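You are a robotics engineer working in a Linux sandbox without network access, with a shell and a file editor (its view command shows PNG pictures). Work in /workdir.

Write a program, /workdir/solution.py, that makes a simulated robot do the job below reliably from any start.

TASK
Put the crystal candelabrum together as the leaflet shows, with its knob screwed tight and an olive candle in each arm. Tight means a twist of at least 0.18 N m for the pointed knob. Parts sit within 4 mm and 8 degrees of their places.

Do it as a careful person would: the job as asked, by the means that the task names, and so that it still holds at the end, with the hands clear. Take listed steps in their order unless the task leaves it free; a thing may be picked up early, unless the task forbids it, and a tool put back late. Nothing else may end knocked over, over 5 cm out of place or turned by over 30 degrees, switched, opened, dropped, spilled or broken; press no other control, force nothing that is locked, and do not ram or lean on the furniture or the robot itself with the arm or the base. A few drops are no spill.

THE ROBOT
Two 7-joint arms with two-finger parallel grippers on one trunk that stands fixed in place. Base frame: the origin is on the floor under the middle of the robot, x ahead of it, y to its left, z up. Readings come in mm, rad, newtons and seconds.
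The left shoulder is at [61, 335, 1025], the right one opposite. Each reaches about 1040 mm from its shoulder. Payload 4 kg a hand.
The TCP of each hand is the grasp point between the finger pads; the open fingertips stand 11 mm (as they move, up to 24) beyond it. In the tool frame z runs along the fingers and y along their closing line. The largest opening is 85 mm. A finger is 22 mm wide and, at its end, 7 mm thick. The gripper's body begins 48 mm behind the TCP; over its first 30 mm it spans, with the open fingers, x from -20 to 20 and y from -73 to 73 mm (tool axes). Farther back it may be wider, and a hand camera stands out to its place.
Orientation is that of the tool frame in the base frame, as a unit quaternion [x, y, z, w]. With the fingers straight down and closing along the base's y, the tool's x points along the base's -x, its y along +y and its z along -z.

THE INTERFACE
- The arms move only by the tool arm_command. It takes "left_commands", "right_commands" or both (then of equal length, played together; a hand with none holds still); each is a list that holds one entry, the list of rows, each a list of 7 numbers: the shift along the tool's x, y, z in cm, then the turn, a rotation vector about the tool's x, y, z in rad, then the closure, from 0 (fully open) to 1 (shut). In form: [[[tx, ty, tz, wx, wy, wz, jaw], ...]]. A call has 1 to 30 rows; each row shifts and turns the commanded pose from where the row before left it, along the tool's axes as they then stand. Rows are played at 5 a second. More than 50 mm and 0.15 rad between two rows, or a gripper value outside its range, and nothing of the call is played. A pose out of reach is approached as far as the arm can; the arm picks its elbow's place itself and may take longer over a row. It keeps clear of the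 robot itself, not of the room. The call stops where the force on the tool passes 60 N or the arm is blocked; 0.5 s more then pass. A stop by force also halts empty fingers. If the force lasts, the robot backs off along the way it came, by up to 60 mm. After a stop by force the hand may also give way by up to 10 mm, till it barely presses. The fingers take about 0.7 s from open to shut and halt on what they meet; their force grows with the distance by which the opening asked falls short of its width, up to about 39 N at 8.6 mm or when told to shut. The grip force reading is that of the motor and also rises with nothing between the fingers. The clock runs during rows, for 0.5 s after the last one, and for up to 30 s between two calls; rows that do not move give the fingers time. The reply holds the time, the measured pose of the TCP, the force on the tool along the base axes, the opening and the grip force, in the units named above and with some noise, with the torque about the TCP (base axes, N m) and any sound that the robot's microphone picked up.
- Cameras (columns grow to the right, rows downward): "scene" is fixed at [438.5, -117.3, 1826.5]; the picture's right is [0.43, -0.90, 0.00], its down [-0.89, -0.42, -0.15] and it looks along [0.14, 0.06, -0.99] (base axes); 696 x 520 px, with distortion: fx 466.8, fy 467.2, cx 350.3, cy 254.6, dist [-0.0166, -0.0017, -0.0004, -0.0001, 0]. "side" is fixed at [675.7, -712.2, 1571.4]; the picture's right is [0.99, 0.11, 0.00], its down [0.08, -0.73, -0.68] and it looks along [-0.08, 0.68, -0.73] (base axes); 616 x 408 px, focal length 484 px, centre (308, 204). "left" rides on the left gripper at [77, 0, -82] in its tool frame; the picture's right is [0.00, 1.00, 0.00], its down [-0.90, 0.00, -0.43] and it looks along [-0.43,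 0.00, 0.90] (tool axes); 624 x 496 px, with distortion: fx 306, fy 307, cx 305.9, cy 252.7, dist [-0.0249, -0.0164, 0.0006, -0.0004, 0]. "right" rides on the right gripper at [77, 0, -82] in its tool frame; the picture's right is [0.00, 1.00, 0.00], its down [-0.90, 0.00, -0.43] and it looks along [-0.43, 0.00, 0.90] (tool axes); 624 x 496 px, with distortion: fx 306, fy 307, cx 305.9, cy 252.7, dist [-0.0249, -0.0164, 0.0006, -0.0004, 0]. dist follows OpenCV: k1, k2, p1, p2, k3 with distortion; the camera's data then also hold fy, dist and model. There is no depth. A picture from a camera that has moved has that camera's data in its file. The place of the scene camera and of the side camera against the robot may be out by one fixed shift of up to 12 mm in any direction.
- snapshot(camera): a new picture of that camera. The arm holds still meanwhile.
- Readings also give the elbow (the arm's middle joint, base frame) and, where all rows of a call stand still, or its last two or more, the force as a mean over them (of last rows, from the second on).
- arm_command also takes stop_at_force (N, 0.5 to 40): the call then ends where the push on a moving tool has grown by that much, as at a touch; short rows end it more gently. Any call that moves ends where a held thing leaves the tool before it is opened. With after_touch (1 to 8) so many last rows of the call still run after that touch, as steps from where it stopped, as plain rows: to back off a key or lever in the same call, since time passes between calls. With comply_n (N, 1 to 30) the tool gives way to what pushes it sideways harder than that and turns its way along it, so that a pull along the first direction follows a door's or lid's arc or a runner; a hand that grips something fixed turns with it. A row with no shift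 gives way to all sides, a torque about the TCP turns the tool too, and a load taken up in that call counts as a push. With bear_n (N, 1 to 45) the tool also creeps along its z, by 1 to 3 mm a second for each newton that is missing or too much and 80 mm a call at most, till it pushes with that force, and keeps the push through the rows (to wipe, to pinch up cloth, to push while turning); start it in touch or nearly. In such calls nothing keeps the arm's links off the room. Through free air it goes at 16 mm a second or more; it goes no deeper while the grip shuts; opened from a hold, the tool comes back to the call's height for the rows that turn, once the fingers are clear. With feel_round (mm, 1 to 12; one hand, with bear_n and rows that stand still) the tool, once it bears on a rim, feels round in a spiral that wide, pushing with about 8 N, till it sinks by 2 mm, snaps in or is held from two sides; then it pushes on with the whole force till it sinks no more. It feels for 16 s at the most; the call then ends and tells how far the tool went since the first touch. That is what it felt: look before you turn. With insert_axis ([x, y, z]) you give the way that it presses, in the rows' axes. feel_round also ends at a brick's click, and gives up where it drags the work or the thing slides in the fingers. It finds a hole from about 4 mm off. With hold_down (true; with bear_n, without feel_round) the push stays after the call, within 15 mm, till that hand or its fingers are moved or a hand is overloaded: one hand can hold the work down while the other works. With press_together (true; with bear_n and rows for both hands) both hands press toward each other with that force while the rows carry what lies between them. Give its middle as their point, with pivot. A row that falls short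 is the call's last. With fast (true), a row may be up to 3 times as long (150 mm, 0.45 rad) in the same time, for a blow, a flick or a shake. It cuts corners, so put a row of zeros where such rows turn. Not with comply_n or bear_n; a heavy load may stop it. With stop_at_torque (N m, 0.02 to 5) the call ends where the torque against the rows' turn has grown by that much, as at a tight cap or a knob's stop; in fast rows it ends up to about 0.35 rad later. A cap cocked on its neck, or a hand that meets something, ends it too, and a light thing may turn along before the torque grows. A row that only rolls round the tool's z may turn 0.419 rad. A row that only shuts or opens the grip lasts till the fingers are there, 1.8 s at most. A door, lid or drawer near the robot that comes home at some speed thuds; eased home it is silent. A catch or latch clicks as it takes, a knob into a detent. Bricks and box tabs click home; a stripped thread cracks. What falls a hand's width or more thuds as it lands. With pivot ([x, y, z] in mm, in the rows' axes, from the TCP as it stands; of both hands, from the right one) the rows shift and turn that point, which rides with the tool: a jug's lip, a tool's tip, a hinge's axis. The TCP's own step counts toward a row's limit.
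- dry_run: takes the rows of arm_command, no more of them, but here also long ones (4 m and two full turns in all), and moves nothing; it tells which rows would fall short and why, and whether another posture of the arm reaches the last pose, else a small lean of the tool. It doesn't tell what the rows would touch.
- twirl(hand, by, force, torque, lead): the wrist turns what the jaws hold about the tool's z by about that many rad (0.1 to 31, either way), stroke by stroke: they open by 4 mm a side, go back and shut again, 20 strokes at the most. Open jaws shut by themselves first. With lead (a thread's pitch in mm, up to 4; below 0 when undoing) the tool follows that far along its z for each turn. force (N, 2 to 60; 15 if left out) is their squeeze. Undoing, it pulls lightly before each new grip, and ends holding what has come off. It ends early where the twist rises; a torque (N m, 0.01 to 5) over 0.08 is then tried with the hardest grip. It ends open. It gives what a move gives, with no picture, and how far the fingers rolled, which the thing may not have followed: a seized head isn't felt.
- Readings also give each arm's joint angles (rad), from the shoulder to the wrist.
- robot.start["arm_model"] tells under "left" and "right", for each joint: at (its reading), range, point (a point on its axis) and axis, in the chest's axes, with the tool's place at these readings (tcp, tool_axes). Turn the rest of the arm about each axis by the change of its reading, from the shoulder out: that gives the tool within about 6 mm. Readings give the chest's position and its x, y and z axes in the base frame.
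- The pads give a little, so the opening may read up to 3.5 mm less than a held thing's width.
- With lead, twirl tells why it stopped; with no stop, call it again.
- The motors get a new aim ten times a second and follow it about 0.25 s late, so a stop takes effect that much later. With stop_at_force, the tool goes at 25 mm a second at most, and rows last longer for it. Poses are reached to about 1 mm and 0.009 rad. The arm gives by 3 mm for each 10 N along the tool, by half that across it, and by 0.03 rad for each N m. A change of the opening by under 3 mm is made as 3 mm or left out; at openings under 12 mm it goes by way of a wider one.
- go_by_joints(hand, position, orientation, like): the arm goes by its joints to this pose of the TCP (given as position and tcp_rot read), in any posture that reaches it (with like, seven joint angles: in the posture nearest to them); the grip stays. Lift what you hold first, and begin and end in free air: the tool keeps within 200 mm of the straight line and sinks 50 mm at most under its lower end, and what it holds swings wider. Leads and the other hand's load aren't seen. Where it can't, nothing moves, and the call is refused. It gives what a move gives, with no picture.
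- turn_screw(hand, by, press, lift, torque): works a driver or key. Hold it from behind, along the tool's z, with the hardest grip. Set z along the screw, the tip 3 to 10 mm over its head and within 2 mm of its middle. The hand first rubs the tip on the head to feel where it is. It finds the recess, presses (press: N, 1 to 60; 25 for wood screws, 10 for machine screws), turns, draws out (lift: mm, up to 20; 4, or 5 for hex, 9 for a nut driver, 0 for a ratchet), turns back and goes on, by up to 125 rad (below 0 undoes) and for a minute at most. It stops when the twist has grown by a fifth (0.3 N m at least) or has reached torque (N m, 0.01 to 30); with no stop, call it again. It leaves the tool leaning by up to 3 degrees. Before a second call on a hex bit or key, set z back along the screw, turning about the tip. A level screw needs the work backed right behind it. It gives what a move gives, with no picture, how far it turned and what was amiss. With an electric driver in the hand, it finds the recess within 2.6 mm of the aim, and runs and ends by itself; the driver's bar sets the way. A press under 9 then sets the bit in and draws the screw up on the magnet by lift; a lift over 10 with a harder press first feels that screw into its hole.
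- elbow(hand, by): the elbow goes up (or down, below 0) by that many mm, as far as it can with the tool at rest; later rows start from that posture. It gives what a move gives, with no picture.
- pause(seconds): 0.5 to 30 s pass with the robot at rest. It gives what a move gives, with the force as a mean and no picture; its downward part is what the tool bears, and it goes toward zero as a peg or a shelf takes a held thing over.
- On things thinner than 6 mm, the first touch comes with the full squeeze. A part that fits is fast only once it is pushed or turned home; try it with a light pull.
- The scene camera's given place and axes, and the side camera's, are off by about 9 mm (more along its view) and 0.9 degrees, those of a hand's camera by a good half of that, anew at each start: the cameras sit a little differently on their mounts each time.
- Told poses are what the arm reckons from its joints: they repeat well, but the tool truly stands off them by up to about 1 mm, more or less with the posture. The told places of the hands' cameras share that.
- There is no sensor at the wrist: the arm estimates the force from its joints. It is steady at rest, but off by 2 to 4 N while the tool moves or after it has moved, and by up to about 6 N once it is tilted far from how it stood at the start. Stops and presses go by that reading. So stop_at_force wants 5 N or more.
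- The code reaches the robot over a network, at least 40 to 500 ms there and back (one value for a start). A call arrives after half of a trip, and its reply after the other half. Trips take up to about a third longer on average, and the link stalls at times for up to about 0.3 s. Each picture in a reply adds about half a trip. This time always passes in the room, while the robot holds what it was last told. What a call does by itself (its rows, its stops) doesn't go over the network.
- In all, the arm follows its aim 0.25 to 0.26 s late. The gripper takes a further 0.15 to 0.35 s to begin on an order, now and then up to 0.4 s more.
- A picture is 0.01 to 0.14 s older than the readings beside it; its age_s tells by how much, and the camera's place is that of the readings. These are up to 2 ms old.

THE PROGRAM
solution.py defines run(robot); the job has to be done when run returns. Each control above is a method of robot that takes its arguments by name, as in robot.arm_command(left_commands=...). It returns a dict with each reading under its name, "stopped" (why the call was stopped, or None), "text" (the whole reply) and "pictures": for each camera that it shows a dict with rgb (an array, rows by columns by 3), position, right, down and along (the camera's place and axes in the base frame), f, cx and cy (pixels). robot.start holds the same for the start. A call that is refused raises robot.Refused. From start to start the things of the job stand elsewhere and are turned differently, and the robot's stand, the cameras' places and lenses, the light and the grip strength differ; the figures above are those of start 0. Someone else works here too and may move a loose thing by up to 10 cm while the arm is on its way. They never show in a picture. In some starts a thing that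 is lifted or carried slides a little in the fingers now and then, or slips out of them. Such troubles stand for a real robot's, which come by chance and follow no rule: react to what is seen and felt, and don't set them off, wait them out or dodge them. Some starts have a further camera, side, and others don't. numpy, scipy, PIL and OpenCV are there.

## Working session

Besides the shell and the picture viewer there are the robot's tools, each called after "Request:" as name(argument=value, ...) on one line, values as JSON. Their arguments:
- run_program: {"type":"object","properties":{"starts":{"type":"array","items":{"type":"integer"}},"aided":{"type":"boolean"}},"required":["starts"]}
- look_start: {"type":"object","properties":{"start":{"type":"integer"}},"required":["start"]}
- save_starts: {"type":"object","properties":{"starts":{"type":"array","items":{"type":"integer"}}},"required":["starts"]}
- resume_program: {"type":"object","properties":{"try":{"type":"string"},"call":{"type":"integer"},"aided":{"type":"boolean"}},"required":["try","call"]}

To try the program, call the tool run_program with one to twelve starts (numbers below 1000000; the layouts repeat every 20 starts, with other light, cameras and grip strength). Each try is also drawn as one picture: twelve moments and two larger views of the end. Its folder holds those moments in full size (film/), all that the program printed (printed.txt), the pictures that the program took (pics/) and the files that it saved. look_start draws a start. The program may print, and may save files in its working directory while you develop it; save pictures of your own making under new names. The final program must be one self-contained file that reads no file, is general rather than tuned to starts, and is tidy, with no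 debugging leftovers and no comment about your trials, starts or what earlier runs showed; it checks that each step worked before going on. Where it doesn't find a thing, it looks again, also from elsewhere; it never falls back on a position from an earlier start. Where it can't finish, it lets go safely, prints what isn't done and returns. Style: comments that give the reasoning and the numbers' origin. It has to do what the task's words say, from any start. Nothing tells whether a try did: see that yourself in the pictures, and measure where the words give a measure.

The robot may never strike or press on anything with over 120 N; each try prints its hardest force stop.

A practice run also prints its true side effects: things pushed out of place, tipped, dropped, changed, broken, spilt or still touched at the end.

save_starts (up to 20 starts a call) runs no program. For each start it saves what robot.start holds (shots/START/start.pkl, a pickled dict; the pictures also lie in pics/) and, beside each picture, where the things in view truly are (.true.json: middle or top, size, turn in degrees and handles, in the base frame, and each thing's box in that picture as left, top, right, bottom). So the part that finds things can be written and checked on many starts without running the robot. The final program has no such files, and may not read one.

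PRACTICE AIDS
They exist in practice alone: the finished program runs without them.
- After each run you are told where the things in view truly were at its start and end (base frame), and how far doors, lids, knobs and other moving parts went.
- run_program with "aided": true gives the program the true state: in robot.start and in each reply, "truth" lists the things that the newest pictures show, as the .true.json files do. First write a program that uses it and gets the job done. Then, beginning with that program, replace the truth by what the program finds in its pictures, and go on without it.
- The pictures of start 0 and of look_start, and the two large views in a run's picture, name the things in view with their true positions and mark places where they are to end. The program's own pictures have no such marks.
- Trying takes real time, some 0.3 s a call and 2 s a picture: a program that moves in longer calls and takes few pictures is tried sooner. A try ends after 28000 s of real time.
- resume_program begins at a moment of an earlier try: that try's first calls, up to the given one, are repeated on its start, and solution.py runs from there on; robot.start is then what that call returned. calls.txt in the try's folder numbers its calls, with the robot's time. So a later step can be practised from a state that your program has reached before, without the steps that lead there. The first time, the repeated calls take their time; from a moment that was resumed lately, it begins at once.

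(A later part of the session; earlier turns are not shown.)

```bash
cd /workdir; grep -v "pre d\|took\|aim True\|guide d\|part d\|      candle" /tmp/mock1/log.txt | uniq | cut -c1-170 | head -120; echo; grep -v "pre d\|took\|aim True\|guide d\|part d" /tmp/mock2/log.txt | uniq | cut -c1-170 | head -50;  grep -o "knob \[[^;]*" /tmp/mock2/log.txt
```

```text
  30    47 stock 3.8s base [605.2 -10.  746.8] 0.02 off [0.1 1.5 0.1] mat [ 520.2 -370. ] [870.2 350. ] missing {'candle': 1}
  30    47       arm [566. 249. 788.]  s0.98; arm [689. 249. 788.]  s0.98; arm [628. 249. 788.]  s0.96; arm [751. 249. 788.]  s0.91; ring [ 710. -313.  752.]  s2.28; ring
  55    72 stock 4.8s base [605.2 -10.  746.8] 0.02 off [0.1 1.5 0.1] mat [ 520.2 -370. ] [870.2 350. ] missing {}
  55    72       arm [566. 249. 788.]  s1.16; arm [689. 249. 788.]  s1.16; arm [627. 249. 788.]  s1.17; arm [751. 249. 788.]  s1.16; ring [ 709. -313.  752.]  s2.27; ring
  56    72 PLAN 0.4s large bead  (0, 0, 27) right from [670. 124. 772.] [-155.3   40.     0. ] to [605. -10. 783.] [-157.5   40.     0. ]
  63    84    ! arm_command the held thing left the tool []
  63    84 MISHAP Mishap: the held thing left the tool
  91   113 stock 4.4s base [605.2 -10.  746.8] 0.02 off [0.1 1.5 0.1] mat [ 520.2 -370. ] [870.2 350. ] missing {}
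  91   113       arm [566. 249. 788.]  s1.13; arm [689. 250. 788.]  s1.18; arm [627. 250. 788.]  s1.16; arm [751. 250. 788.]  s1.17; ring [ 709. -314.  752.]  s2.29; ring
  91   113 NO PLAN 0.1s large bead
  92   113 PLAN 0.1s large bead MOVE (0, 0, 27) left from [668. 105. 768.] [84.2 29.9 -0.5] to [770. 100. 769.] [180.  30.  -0.]
 103   136   laid [745.3 100.  765.4]
 105   140 PLAN 0.1s large bead  (0, 0, 27) right from [745. 100. 765.] [  0. -40.  -0.] to [605. -10. 783.] [-67.5  50.    0. ]
 118   171   lower True [ 0.1 -0.1 -2.9] F [0 0 0]
 122   175   shows True [ 0.3 -0.6  0. ] s1.74
 123   175 PLAN 0.4s hub  (0, 0, 12) right from [575. 124. 758.] [-90.  20.   0.] to [605.  -9. 835.] [-90.  20.   0.]
 135   199   lower True [-0.   0.  -0.4] F [0 0 0]
 139   203   shows True [-0.1 -0.2  0. ] s0.81
 140   203 PLAN 0.4s small bead  (0, 0, 18) right from [ 660. -135.  765.] [-62.7  10.    0. ] to [605.  -8. 857.] [-67.5  10.    0. ]
 152   223   lower True [ 0.   0.1 48.2] F [0 0 0]
 158   235   lower True [-0.  -0.  -0.4] F [0 0 0]
 162   239   shows True [-0.1 -0.4  0. ] s1.05
 163   239 PLAN 0.6s knob  (0, 0, 12) right from [ 575. -134.  759.] [-74.6   0.    0. ] to [605.  -8. 899.] [-75.   0.   0.]
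 175   259   lower True [-0.1  0.  -0.2] F [0 0 0]
 178   439    ! twirl the twist at the wrist rose to the torque asked for []
 179   499    ! twirl the twist at the wrist rose to the torque asked for []
 179   499   tight [605.1  -8.5 919.3]
 183   503   shows True [ 0.  -0.5  0. ] s1.05
 184   503 PLAN 0.3s arm  (65.6, 0, 58) right from [566. 249. 788.] [-181.1   25.    -3. ] to [627.  -8. 837.] [-90.  25.   0.]
 191   517    ! arm_command the held thing left the tool []
 191   517 MISHAP Mishap: the held thing left the tool
 219   544 stock 6.4s base [605.2 -10.  746.8] 0.02 off [0.1 1.5 0.1] mat [ 520.2 -370. ] [870.2 350. ] missing {}
 219   544       arm [689. 249. 788.]  s1.13; arm [627. 249. 788.]  s1.14; arm [751. 249. 788.]  s1.18; ring [ 709. -313.  752.]  s2.30; ring [ 791. -313.  752.]  s2.19; 
 220   544 PLAN 0.1s arm  (65.6, 0, 58) left from [627. 249. 788.] [180.8 -15.   -2.8] to [627.  -8. 837.] [270. -15.  -0.]
 228   560    toward [0.6 0.8 0. ]
 232   567   lower True [-1.3 -1.7 18.2] F [0 0 0]
 233   570     lean False [ 1.1  1.6 16. ] F [0. 0. 0.] gap 20.8
 234   572     lean False [ 0.1  0.1 12.2] F [0. 0. 0.] gap 20.8
 235   574   lower True [ 0.1  0.1 -0.8] F [0 0 0]
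 236   575   is_in True ratio 1.00
 240   579   shows True [-0.   0.4  0. ] s1.13
 241   579 PLAN 0.1s arm  (65.6, 0, 58) left from [751. 249. 788.] [179.2  15.   -2.8] to [606. -33. 837.] [180.  15.   0.]
 249   595    toward [ 0.6 -0.8  0. ]
 253   602   lower True [-1.3  1.7 19. ] F [0 0 0]
 254   604     lean False [ 1.3 -1.8 16.4] F [0. 0. 0.] gap 20.8
 255   606     lean False [ 0.  0. 13.] F [0. 0. 0.] gap 20.8
 256   608   lower True [ 0.  -0.1 -0.4] F [0 0 0]
 257   609   is_in True ratio 0.99
 261   613   shows True [-0.4  0.1  0. ] s0.93
 262   613 PLAN 0.1s arm  (65.6, 0, 58) left from [689. 249. 788.] [179.6   5.   -2.7] to [605.   9. 837.] [-0.1  5.   0. ]
 271   632    toward [0.6 0.8 0. ]
 275   641   lower True [-1.3 -1.7 18.6] F [0 0 0]
 276   643     lean False [ 1.3  1.8 16.1] F [0. 0. 0.] gap 20.8
 277   645     lean False [-0.   0.  12.6] F [0. 0. 0.] gap 20.8
 278   648   lower True [-0.   0.  -0.6] F [0 0 0]
 279   648   is_in True ratio 0.94
 283   652   shows True [-0.3 -0.1  0. ] s1.10
 284   652 PLAN 0.1s arm  (65.6, 0, 58) left from [560. 195. 760.] [318.9 -41.2  -7.8] to [583. -11. 837.] [90.3 25.   0. ]
 294   681    toward [ 0.6 -0.8  0. ]
 298   688   lower True [-1.3  1.8 19.3] F [0 0 0]
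 299   691     lean False [ 1.2 -1.7 16.9] F [0. 0. 0.] gap 20.8
 300   693     lean False [ 0.1  0.1 13.1] F [0. 0. 0.] gap 20.8
 301   695   lower True [0.1 0.1 0. ] F [0 0 0]
 302   696   is_in True ratio 1.18
 306   700   shows True [0.2 0.1 0. ] s1.02
 308   703 PLAN 0.6s ring  (0, 0, 5) right from [ 791. -313.  752.] [-134.7   25.     0. ] to [694. -11. 881.] [-105.9   24.5   -2.1]
 320   726   lower True [-0.2  0.  -0.5] F [0 0 0]
 324   730   shows True [-0.3 -0.1  0. ] s1.30
 325   730 PLAN 0.5s ring  (0, 0, 5) right from [ 709. -219.  752.] [-135.4   10.     0. ] to [604.  77. 881.] [-134.5    8.6    1.4]
 337   754   lower True [-0.3  0.  -0.6] F [0 0 0]
 341   758   shows True [-0.3 -0.3  0. ] s1.52
 342   758 PLAN 0.4s ring  (0, 0, 5) right from [ 709. -313.  752.] [-135.2    5.     0. ] to [ 605. -101.  881.] [-135.3    6.4   -1.4]
 354   782   lower True [-0.1  0.  -0.4] F [0 0 0]
 358   787   shows True [-0.1 -0.1  0. ] s2.27
 359   787 PLAN 0.3s ring  (0, 0, 5) right from [ 791. -218.  752.] [-134.9   25.     0. ] to [516. -12. 881.] [-74.2  24.5   2.1]
 371   810   lower True [-0.3  0.  -0.8] F [0 0 0]
 375   814   shows True [ 0.3 -0.1  0. ] s1.79
 376   814 PLAN 0.9s candle  (0, 0, 85) right from [ 625. -229.  805.] [-90.   19.8  -0.1] to [695. -10. 884.] [-150.4   18.3   -1.1]
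 383   826    ! arm_command the held thing left the tool []
 383   826 MISHAP Mishap: the held thing left the tool
 411   854 stock 2.2s base [605.2 -10.  746.8] 0.02 off [0.1 1.5 0.1] mat [ 520.2 -370. ] [870.2 350. ] missing {}
 413   857 PLAN 0.7s candle  (0, 0, 85) right from [ 560. -309.  805.] [-150.    19.8   -0.1] to [695. -10. 884.] [-150.4   18.3   -1.1]
 425   880   lower True [-0.2 -0.  -0.2] F [0 0 0]
 429   884   shows True [-1.  -0.4  0. ] s0.82
 430   884 PLAN 0.6s candle  (0, 0, 85) right from [ 560. -228.  805.] [-150.1   15.    -0.2] to [606.  81. 884.] [-149.3   14.     1.8]
 442   909   lower True [-0.2 -0.1 -0.4] F [0 0 0]
 446   913   shows True [-0.2 -0.9  0. ] s1.01
 447   913 PLAN 0.5s candle  (0, 0, 85) right from [ 625. -309.  805.] [-149.9    9.9    0.4] to [605. -98. 884.] [-150.5   11.    -1.8]
 459   935   lower True [-0.3  0.1 21.8] F [0 0 0]
 461   938    toward [ 0.5 -0.9  0. ]
 465   944   lower True [-0.9  1.1 22. ] F [0 0 0]
 466   947     lean False [ 0.7 -1.1 19.5] F [0. 0. 0.] gap 12.9
 467   949     lean False [-0.1 -0.  15.9] F [0. 0. 0.] gap 12.9
 468   951   lower True [-0.3 -0.  -0.2] F [0 0 0]
 472   956   shows True [-0.8 -0.3  0. ] s0.94
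 473   956 PLAN 0.1s candle  (0, 0, 85) right from [ 739. -150.  753.] [-145.2   49.7    0.2] to [516.  -8. 884.] [-253.5  -39.5   -2.5]
 486   982   lower True [-0.2 -0.1 19.5] F [0 0 0]
 488   984    toward [ 0.3 -1.   0. ]
 492   991   lower True [-0.5  1.2 19.5] F [0 0 0]
 493   993     lean False [ 0.3 -1.1 17. ] F [0. 0. 0.] gap 12.9
 494   995     lean False [-0.1 -0.  13.5] F [0. 0. 0.] gap 12.9
 495   998   lower True [-0.2 -0.  -2.5] F [0 0 0]
 499  1002   shows True [0.3 0.2 0. ] s1.65
 500  1008 end

  30    47 stock 3.8s base [605.1 -10.  746.7] 0.05 off [0.1 1.4 0.2] mat [ 520.1 -370. ] [870.1 350. ] missing {'candle': 1}
  30    47       arm [689. 249. 788.]  s1.01; arm [566. 249. 788.]  s0.98; arm [628. 249. 788.]  s0.98; arm [750. 250. 788.]  s0.89; ring [ 710. -313.  752.]  s2.09; ring
  55    72 stock 4.9s base [605.1 -10.  746.7] 0.05 off [0.1 1.4 0.2] mat [ 520.1 -370. ] [870.1 350. ] missing {}
  55    72       arm [689. 249. 788.]  s1.16; arm [566. 249. 788.]  s1.17; arm [627. 249. 788.]  s1.16; arm [751. 249. 788.]  s1.17; ring [ 710. -314.  752.]  s2.30; ring
  56    72 PLAN 0.4s large bead  (0, 0, 27) right from [670. 124. 772.] [-154.9   40.     0. ] to [605. -10. 783.] [-157.5   40.     0. ]
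  69    99   lower True [ 0.1  0.  -0.4] F [0 0 0]
  73   103   shows True [0.2 0.2 0. ] s1.77
  74   103 PLAN 0.3s hub  (0, 0, 12) right from [574. 124. 758.] [-179.9   25.     0. ] to [605.  -9. 835.] [-180.   25.    0.]
  81   114    ! arm_command the held thing left the tool []
  81   114 MISHAP Mishap: the held thing left the tool
 109   143 stock 3.9s base [605.1 -10.  746.7] 0.05 off [0.1 1.4 0.2] mat [ 520.1 -370. ] [870.1 350. ] missing {}
 109   143       arm [689. 250. 788.]  s1.18; arm [565. 249. 788.]  s1.15; arm [627. 250. 788.]  s1.15; arm [751. 250. 788.]  s1.17; ring [ 709. -314.  752.]  s2.30; ring
 110   143 PLAN 0.2s hub  (0, 0, 12) left from [560. 134. 758.] [184.1  25.    0. ] to [605.  -9. 835.] [180.  25.   0.]
 122   166   lower True [ 0.  -0.  -0.1] F [0 0 0]
 126   170   shows True [-0.4 -0.1  0. ] s0.58
 128   174 PLAN 0.5s small bead  (0, 0, 18) right from [ 660. -135.  765.] [-58.9  10.    0. ] to [605. -11. 857.] [-67.5  10.    0. ]
 135   186    ! arm_command the held thing left the tool []
 135   186 MISHAP Mishap: the held thing left the tool
 163   214 stock 4.0s base [605.1 -10.  746.7] 0.05 off [0.1 1.4 0.2] mat [ 520.1 -370. ] [870.1 350. ] missing {}
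 163   214       arm [689. 249. 788.]  s1.14; arm [566. 249. 788.]  s1.14; arm [627. 249. 788.]  s1.14; arm [751. 249. 788.]  s1.18; ring [ 709. -313.  752.]  s2.27; ring
 163   214 NO PLAN 0.1s small bead
 165   217 PLAN 0.1s small bead MOVE (0, 0, 18) right from [683. -83. 763.] [-228.1    7.3    0.5] to [745. -57. 762.] [-180.     7.5    0. ]
 176   241   laid [745.1 -75.  762.1]
 177   241 PLAN 0.1s small bead  (0, 0, 18) right from [745. -75. 762.] [-269.9  -45.    -0.1] to [605. -11. 857.] [-202.5   45.     0. ]
 189   267   lower True [-0.1  0.  -0.9] F [0 0 0]
 193   271   shows True [-0.3 -0.2  0. ] s1.60
 194   271 PLAN 0.6s knob  (0, 0, 12) right from [ 574. -134.  759.] [-194.2    0.     0. ] to [605.  -9. 899.] [-225.    0.    0.]
 201   283    ! arm_command the held thing left the tool []
 201   283 MISHAP Mishap: the held thing left the tool
 229   310 stock 4.4s base [605.1 -10.  746.7] 0.05 off [0.1 1.4 0.2] mat [ 520.1 -370. ] [870.1 350. ] missing {}
 229   310       arm [689. 249. 788.]  s1.17; arm [565. 250. 788.]  s1.15; arm [627. 250. 788.]  s1.12; arm [750. 250. 788.]  s1.18; ring [ 709. -313.  752.]  s2.38; ring
 229   310 NO PLAN 0.1s knob
 229   310 MISHAP Mishap: no knob can be taken as it lies
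 255   335 stock 3.4s base [605.1 -10.  746.7] 0.05 off [0.1 1.4 0.2] mat [ 520.1 -370. ] [870.1 350. ] missing {}
 255   335       arm [689. 249. 788.]  s1.16; arm [565. 249. 788.]  s1.17; arm [627. 249. 788.]  s1.15; arm [751. 249. 788.]  s1.16; ring [ 709. -313.  752.]  s2.30; ring
 255   335 NO PLAN 0.1s knob
 255   335 MISHAP Mishap: no knob can be taken as it lies
 281   360 stock 3.3s base [605.1 -10.  746.7] 0.05 off [0.1 1.4 0.2] mat [ 520.1 -370. ] [870.1 350. ] missing {}
 281   360       arm [689. 250. 788.]  s1.18; arm [565. 250. 788.]  s1.14; arm [627. 250. 788.]  s1.16; arm [751. 250. 788.]  s1.16; ring [ 709. -314.  752.]  s2.30; ring
 281   360 NO PLAN 0.1s knob
 281   360 MISHAP Mishap: no knob can be taken as it lies
 307   386 stock 3.2s base [605.1 -10.  746.7] 0.05 off [0.1 1.4 0.2] mat [ 520.1 -370. ] [870.1 350. ] missing {}
 307   386       arm [689. 249. 788.]  s1.14; arm [566. 249. 788.]  s1.13; arm [627. 249. 788.]  s1.13; arm [751. 249. 788.]  s1.18; ring [ 709. -313.  752.]  s2.28; ring
 307   386 NO PLAN 0.1s knob
 307   386 MISHAP Mishap: no knob can be taken as it lies
 333   411 stock 3.2s base [605.1 -10.  746.7] 0.05 off [0.1 1.4 0.2] mat [ 520.1 -370. ] [870.1 350. ] missing {}
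 333   411       arm [689. 249. 788.]  s1.17; arm [565. 249. 788.]  s1.15; arm [627. 249. 788.]  s1.12; arm [750. 249. 788.]  s1.18; ring [ 709. -313.  752.]  s2.38; ring
 333   411 NO PLAN 0.1s knob
 333   411 MISHAP Mishap: no knob can be taken as it lies
 335   415 end
knob [ 575. -134.  759.]  s1.68
knob [ 575. -135.  759.]  s1.37
knob [ 575. -134.  759.]  s1.37
knob [ 574. -134.  759.]  s1.35
knob [ 638. -193.  759.] LYING s1.78
knob [ 638. -193.  759.] LYING s1.54
knob [ 638. -193.  759.] LYING s1.46
knob [ 638. -193.  759.] LYING s1.54
knob [ 638. -193.  759.] LYING s1.49
```

```bash
cd /workdir; wc -l src/*.py; cat src/a_core.py
```

```text
  393 src/a_core.py
   92 src/b_parts.py
  150 src/c_hand.py
  228 src/d_find.py
  126 src/e_plan.py
  116 src/f_bench.py
  433 src/g_job.py
 1538 total
import heapq
import itertools
from dataclasses import dataclass
from functools import cache, cached_property

import cv2
import numpy as np
from scipy import ndimage
from scipy.spatial import ConvexHull
from scipy.spatial.transform import Rotation

UP = np.array([0.0, 0.0, 1.0])


# ---------------------------------------------------------------- poses (4 x 4, mm and degrees)

def pose(xyz=(0, 0, 0), yaw=0.0, pitch=0.0, roll=0.0):
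    T = np.eye(4)
    T[:3, :3] = Rotation.from_euler("ZYX", [yaw, pitch, roll], degrees=True).as_matrix()
    T[:3, 3] = xyz
    return T


def step(d):
    """The small motion d: a shift d[:3] and a rotation vector d[3:]."""
    T = np.eye(4)
    T[:3, :3] = cv2.Rodrigues(np.radians(np.asarray(d[3:6], float)))[0]
    T[:3, 3] = d[:3]
    return T


def inverse(T):
    out = np.eye(4)
    out[:3, :3] = T[:3, :3].T
    out[:3, 3] = -T[:3, :3].T @ T[:3, 3]
    return out


def apply(T, points):
    return np.asarray(points, float) @ T[:3, :3].T + T[:3, 3]


def shifted(T, by):
    T = T.copy()
    T[:3, 3] += by
    return T


def about(point, motion):
    """The same motion, but turning about this point."""
    return shifted(motion, point - motion[:3, :3] @ point)


def heading(vector):
    return np.degrees(np.arctan2(vector[1], vector[0]))


def angle_between(a, b):
    return np.degrees(np.arccos(np.clip(np.dot(a, b) / np.linalg.norm(a) / np.linalg.norm(b), -1, 1)))


def wrap(angle, period=360.0):
    return (angle + period / 2) % period - period / 2


def ramp(value, zero, one):
    return np.clip((value - zero) / (one - zero), 0, 1)


def lattice(*axes):
    return np.stack(np.meshgrid(*axes, indexing="ij"), -1)


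def disc(radius):
    return cv2.getStructuringElement(cv2.MORPH_ELLIPSE, (2 * round(radius) + 1,) * 2)


# ---------------------------------------------------------------- shapes

def circle(radius, z, sides=24):
    a = np.arange(sides) * 2 * np.pi / sides
    return np.c_[radius * np.cos(a), radius * np.sin(a), np.full(sides, float(z))]


def lathe(*profile, sides=24):
    """Corners of a turned solid with the given (radius, height) outline."""
    return np.vstack([circle(r, z, sides) for r, z in profile])


def box(xs, ys, zs):
    return np.array(list(itertools.product(xs, ys, zs)), float)


def oblong(x, y, half_x, half_y, z):
    return np.array([[x + a * half_x, y + b * half_y, z] for a, b in ((-1, -1), (1, -1), (1, 1), (-1, 1))])


def tube(path, radius):
    """One solid for each stretch of a bent rod that runs through these (x, z)."""
    ball = lathe(*[(radius * np.cos(a), radius * np.sin(a)) for a in np.radians([-80, -50, -17, 17, 50, 80])], sides=10)
    return [np.vstack([ball + (a[0], 0, a[1]), ball + (b[0], 0, b[1])]) for a, b in zip(path, path[1:])]


class Shape:
    """A union of convex solids, with points along every edge that a picture may show.

    `lines` are closed outlines on upward faces, such as the mouths of holes. With a `colour`, only edges of that
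    colour are taken for its own."""

    def __init__(self, solids, lines=(), spacing=2.0, colour=None):
        self.solids, self.colour = [np.asarray(s, float) for s in solids], colour
        self.corners = np.vstack(self.solids)
        hulls = [ConvexHull(s) for s in self.solids]
        self.faces = [np.unique(h.equations.round(4), axis=0) for h in hulls]
        rows = []

        def add(a, b, n1, n2, sharp, own=None):
            count = max(1, round(np.linalg.norm(b - a) / spacing))
            points = a + (b - a) * ((np.arange(count) + 0.5) / count)[:, None]
            if own is not None:  # an edge that runs into another of the solids is no edge
                sides = [self.depth(points + 0.3 * u - 0.05 * v, skip=own) for u, v in ((n1, n2), (n2, n1))]
                points = points[np.maximum(*sides) < 0]
            rows.extend([*p, *(b - a) / np.linalg.norm(b - a), *n1, *n2, sharp] for p in points)

        for own, hull in enumerate(hulls):
            normals = hull.equations[:, :3]
            for i, (triangle, neighbours) in enumerate(zip(hull.simplices, hull.neighbors)):
                for k, j in enumerate(neighbours):
                    bend = normals[i] @ normals[j]
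                    if i < j and bend < 0.9999:
                        add(*hull.points[np.delete(triangle, k)], normals[i], normals[j], bend < 0.6, own)
        for line in lines:
            for a, b in zip(line, np.roll(line, -1, axis=0)):
                add(a, b, UP, UP, True)
        rows = np.array(rows)
        self.points, self.tangents, self.n1, self.n2 = np.split(rows[:, :12], 4, axis=1)
        self.sharp = rows[:, 12] > 0

    @cached_property
    def filling(self):
        """Points that fill the shape evenly."""
        low, high = self.corners.min(axis=0), self.corners.max(axis=0)
        pitch = np.prod(high - low) ** (1 / 3) / 9
        points = lattice(*[np.arange(a + pitch / 2, b, pitch) for a, b in zip(low, high)]).reshape(-1, 3)
        return points[self.depth(points) > 0]

    @cached_property
    def middle(self):
        return self.filling.mean(axis=0)

    def depth(self, points, skip=None):
        """How deep the points lie in the shape; outside, roughly minus their distance."""
        depth = np.full(len(points), -np.inf)
        for i, faces in enumerate(self.faces):
            if i != skip:
                depth = np.maximum(depth, -(points @ faces[:, :3].T + faces[:, 3]).max(axis=1))
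        return depth

    def hides(self, eye, points):
        """Which lines of sight from the eye to the points pass through the shape."""
        hidden = np.zeros(len(points), bool)
        for faces in self.faces:
            height = faces[:, :3] @ eye + faces[:, 3] + 0.05
            rate = (points - eye) @ faces[:, :3].T
            with np.errstate(divide="ignore", invalid="ignore"):
                crossing = -height / rate
            enter = np.where(rate < 0, crossing, 0).max(axis=1)
            leave = np.where(rate > 0, crossing, 1).min(axis=1)
            hidden |= enter < np.minimum(leave, 0.999)
        return hidden

    def edges(self, eye):
        """Points and tangents of the outline and of the sharp edges that face the eye."""
        sight = eye - self.points
        a, b = (np.einsum("ij,ij->i", n, sight) > 0 for n in (self.n1, self.n2))
        shown = np.flatnonzero((a != b) | (a & self.sharp))
        if len(self.solids) > 1:
            shown = shown[~self.hides(eye, self.points[shown])]
        return self.points[shown], self.tangents[shown]


# ---------------------------------------------------------------- the gripper

FULL_GAP = 85.3


def fingertip(gap):
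    """How far the fingertips stand beyond the TCP: they swing on links, from 11 mm to 24.4 mm."""
    return np.interp(gap, [0, 21, 31, 42, 53, 64, 75, FULL_GAP], [24.4, 24.3, 23.6, 22.4, 20.7, 18.3, 15.1, 11.0])


def finger_solids(gap):
    tip, inner = fingertip(gap), gap / 2
    solids = [box((-21, 21), (-45, 45), (-95, -47))]
    for s in (-1, 1):
        solids.append(box((-11, 11), (s * inner, s * (inner + 7.5)), (tip - 38, tip)))
        solids.append(np.vstack([box((-14, 14), (s * (inner + 0.5), s * (inner + 21)), (tip - 62, tip - 40)),
                                 box((-14, 14), (s * (inner + 7), s * (inner + 14)), (tip - 34,))]))
        solids.append(np.vstack([box((-20, 20), (s * (inner + 12), s * (inner + 26)), (tip - 44,)),
                                 box((-20, 20), (s * 10, s * max(64, inner + 33)), (-80,))]))
    return solids


@cache
def gripper_points(gap):
    """Points all over the hand, 7 mm apart at most."""
    shape = Shape(finger_solids(gap) + [
        lathe((38, -230), (38, -100), sides=12),  # body
        box((-58, -35), (-18, 18), (-123, -85)),  # plug
        box((66, 98), (-16, 16), (-116, -84)),  # camera
        box((30, 82), (-16, 16), (-130, -100)),  # its bracket
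        box((0, 80), (-50, 50), (-175, -140))], spacing=4)  # the white housing above it
    points = lattice(*[np.arange(a, b, 7.0) for a, b in zip(shape.corners.min(0), shape.corners.max(0))]).reshape(-1, 3)
    return np.vstack([shape.corners, shape.points, points[abs(shape.depth(points) - 3.5) <= 3.5]])


class PadSides:
    """The outlines of the pads' light sides, which face the camera: a ruler right where things are held."""

    colour = None

    def __init__(self, gap):
        near, far, ys = fingertip(gap) - 38.5, fingertip(gap) - 3.9, gap / 2 + np.array([1.65, 6.85])
        rows = [(11, y, z, 0, 0, 1) for y in ys for z in np.arange(near + 1, far, 1.5)]
        rows += [(11, y, z, 0, 1, 0) for y in ys.mean() + np.array([-1.7, 0, 1.7]) for z in (near, far)]
        self.rows = np.vstack([rows, np.array(rows) * (1, -1, 1, 1, 1, 1)])

    def edges(self, eye):
        return self.rows[:, :3], self.rows[:, 3:]


# ---------------------------------------------------------------- pictures

FAINT = 4.0  # levels per pixel: a gentler slope is mostly grain or the mat's pattern
COLOURS = BRASS, OLIVE, GLASS, PALE, BLUE = range(5)  # wood counts as brass


def camera_pose(picture):
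    T = np.eye(4)
    u, _, vt = np.linalg.svd(np.array([picture["right"], picture["down"], picture["along"]], float).T)
    T[:3, :3], T[:3, 3] = u @ vt, picture["position"]
    return T


def sample(image, uv):
    """Values of the image at the points uv (... x 2), interpolated."""
    flat = np.clip(uv, -9, 9999).reshape(-1, 2).astype(np.float32)
    grid = np.resize(flat, (len(flat) // 512 + 1, 512, 2))  # remap takes no long rows
    values = cv2.remap(image, grid, None, cv2.INTER_LINEAR, borderMode=cv2.BORDER_CONSTANT)
    return values.reshape(-1, *image.shape[2:])[:len(flat)].reshape(uv.shape[:-1] + image.shape[2:])


class View:
    """One picture of a hand's camera, with the pose of the tool that took it."""

    def __init__(self, hand, picture):
        self.hand, self.gap = hand, hand.gap
        self.tool = camera_pose(picture) @ inverse(hand.told_mount)
        self.tool[:3, 3] = hand.at[:3, 3]
        self.focal = np.array([picture["f"], picture.get("fy", picture["f"])], float)
        self.centre = np.array([picture["cx"], picture["cy"]], float)
        self.distortion = np.array(picture.get("dist", [0] * 5), float)
        self.rgb = cv2.GaussianBlur(np.asarray(picture["rgb"], np.float32), (0, 0), 0.7)

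    def forget(self):
        """Drops what was worked out with an older estimate of the camera's mount."""
        for name in ("free", "colours"):
            vars(self).pop(name, None)

    @property
    def camera(self):
        return self.tool @ self.hand.mount

    def pixels(self, q):
        """Picture positions of points in the camera's axes."""
        depth = np.maximum(q[..., 2], 1.0)
        x, y = q[..., 0] / depth, q[..., 1] / depth
        k1, k2, p1, p2, k3 = self.distortion
        r = np.minimum(x * x + y * y, 2.2)  # beyond the picture's corners the polynomial folds back
        g = 1 + r * (k1 + r * (k2 + r * k3))
        u = x * g + 2 * p1 * x * y + p2 * (r + 2 * x * x)
        v = y * g + 2 * p2 * x * y + p1 * (r + 2 * y * y)
        return np.stack([u, v], -1) * self.focal + self.centre

    def project(self, points):
        return self.pixels(apply(inverse(self.camera), points))

    @cached_property
    def free(self):
        """1 where the picture is not filled by the hand's own fingers."""
        fingers = np.zeros(self.rgb.shape[:2], np.uint8)
        for solid in finger_solids(self.gap):
            outline = np.clip(self.pixels(apply(inverse(self.hand.mount), solid)), -3000, 3000)
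            cv2.fillConvexPoly(fingers, cv2.convexHull(outline.round().astype(np.int32)), 1)
        fingers = cv2.dilate(fingers, disc(2 if self.hand.calibrated else 12))
        return np.pad(1 - fingers[4:-4, 4:-4], 4).astype(np.float32)

    @cached_property
    def tensor(self):
        """The products xx, xy and yy of the colour gradient."""
        gx, gy = (cv2.Sobel(self.rgb, cv2.CV_32F, *d, scale=1 / 8) for d in ((1, 0), (0, 1)))
        return np.stack([(gx * gx).sum(2), (gx * gy).sum(2), (gy * gy).sum(2)], -1)

    @cached_property
    def colours(self):
        """How much each pixel looks like each of COLOURS, from 0 to 1.

        Logarithms of colour ratios hardly change with the light. Red to blue is -0.3 for the mat, 0.1 to 0.3 for
        plinth and table, and over 0.55 for wood, brass and wax; green to red is 0 for wax, -0.2 or less for the others.
        Glass has no colour: it shows as fine edges on the mat that belong to nothing else."""
        r, g, b = np.log(self.rgb + 4).transpose(2, 0, 1)
        brightness = self.rgb.mean(axis=2)
        yellow = ramp(r - b, 0.3, 0.5)
        olive = yellow * ramp(g - r, -0.13, -0.06) * ramp(brightness, 190, 150)
        pale = ramp(brightness, 90, 125) * (1 - yellow)
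        opaque = cv2.dilate(np.maximum(cv2.erode(pale, disc(3)), cv2.erode(yellow, disc(1))), disc(7))
        glitter = ramp(np.sqrt(self.tensor[..., 0] + self.tensor[..., 2]) / (brightness + 20), 0.015, 0.06)
        maps = [yellow - olive, olive, glitter * (1 - opaque), pale, ramp(r - b, -0.03, -0.18)]
        return (np.dstack(maps) * self.free[..., None]).astype(np.float32)

    def edges(self, shape, T, behind=(), masked=True):
        """Visible edge points of a shape at T in the camera's axes, with their pixels, normals and weights.

        `behind` lists what may stand in front of it, as (shape, pose in the base frame)."""
        points, tangents = shape.edges(inverse(T)[:3, 3])
        uv = self.pixels(apply(T, points))
        along = self.pixels(apply(T, points + tangents)) - uv
        length = np.linalg.norm(along, axis=1)
        depth = apply(T, points)[:, 2]
        weight = ramp(length * depth / self.focal[0], 0.1, 0.6)  # points crowd on an edge that is seen end-on
        shown = (weight > 0) & (depth > 20)
        if masked:
            shown &= sample(self.free, uv) > 0.5
        for other, at in behind:
            to_other = inverse(at) @ self.camera
            shown[shown] = ~other.hides(to_other[:3, 3], apply(to_other @ T, points[shown]))
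        return points[shown], uv[shown], along[shown, ::-1] * (1, -1) / length[shown, None], weight[shown]

    def bounds(self, colour, uv, normals):
        """1 where this colour ends across the edges, down to 0.1 where it doesn't. No colour ends anywhere."""
        if colour is None:
            return 1.0
        tint = np.ascontiguousarray(self.colours[..., colour])
        return 0.1 + 0.9 * ramp(abs(sample(tint, uv + 2.5 * normals) - sample(tint, uv - 2.5 * normals)), 0, 0.3)

    def nearest_edges(self, uv, normals, reach, colour):
        """Offsets along the normals to the best colour edge within reach (px), and its slope."""
        t = np.arange(-reach - 1, reach + 1.01, 0.5)
        across = uv[:, None] + normals[:, None] * t[:, None]
        profile = sample(self.rgb, across)
        slope = np.linalg.norm(profile[:, 2:] - profile[:, :-2], axis=2)
        left, mid, right = slope[:, :-2], slope[:, 1:-1], slope[:, 2:]
        strength = mid * ((mid >= left) & (mid > right)) * self.bounds(colour, across[:, 2:-2], normals[:, None])
        best = np.arange(len(uv)), (np.sqrt(strength) * np.exp(-0.5 * (t[2:-2] / reach) ** 2)).argmax(axis=1)
        left, mid, right = left[best], mid[best], right[best]
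        offset = t[2:-2][best[1]] + 0.25 * (left - right) / np.minimum(left - 2 * mid + right, -1e-6)
        return np.clip(offset, -reach - 1, reach + 1), strength[best]

    def edge_match(self, uv, normals, colour):
        """From -1 to 1: how much more the picture changes across the edges than along them."""
        J = sample(self.tensor, uv)
        nx, ny = normals[..., 0], normals[..., 1]
        across = J[..., 0] * nx * nx + 2 * J[..., 1] * nx * ny + J[..., 2] * ny * ny
        total = J[..., 0] + J[..., 2]
        return (2 * across - total) / (total + FAINT ** 2) * self.bounds(colour, uv, normals)


def fit_edges(items, spread, reaches):
    """Parameters x, each near 0 within its `spread`, that lay the shapes' edges on the pictures' edges.

    An item is (view, shape, x -> pose in the camera's axes, what hides it, whether the fingers do)."""
    spread = np.asarray(spread, float)
    x, free = np.zeros(len(spread)), np.flatnonzero(spread)
    for reach in reaches:
        errors, slopes, weights = [], [], []
        for view, shape, place, behind, masked in items:
            points, uv, normals, weight = view.edges(shape, place(x), behind, masked)
            if len(points):
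                offset, strength = view.nearest_edges(uv, normals, reach, shape.colour)
                moved = [view.pixels(apply(place(x + 0.01 * e), points)) - uv for e in np.eye(len(x))[free]]
                errors.append(offset)
                slopes.append(np.einsum("kij,ij->ik", np.array(moved), normals) / 0.01)
                weights.append(weight * strength ** 2 / (strength ** 2 + FAINT ** 2))
        if not errors:
            break
        error, J, weight = np.concatenate(errors), np.vstack(slopes), np.concatenate(weights)
        # Neighbouring points err together, so each counts as a measurement of 1 px only.
        prior, dx = spread[free] ** -2.0, np.zeros(len(free))
        for _ in range(5):
            w = weight / (1 + ((error - J @ dx) / max(0.5, reach / 3)) ** 2)
            dx = np.linalg.solve(J.T @ (J * w[:, None]) + np.diag(prior), J.T @ (w * error) - prior * x[free])
        x[free] += dx
    return x
```

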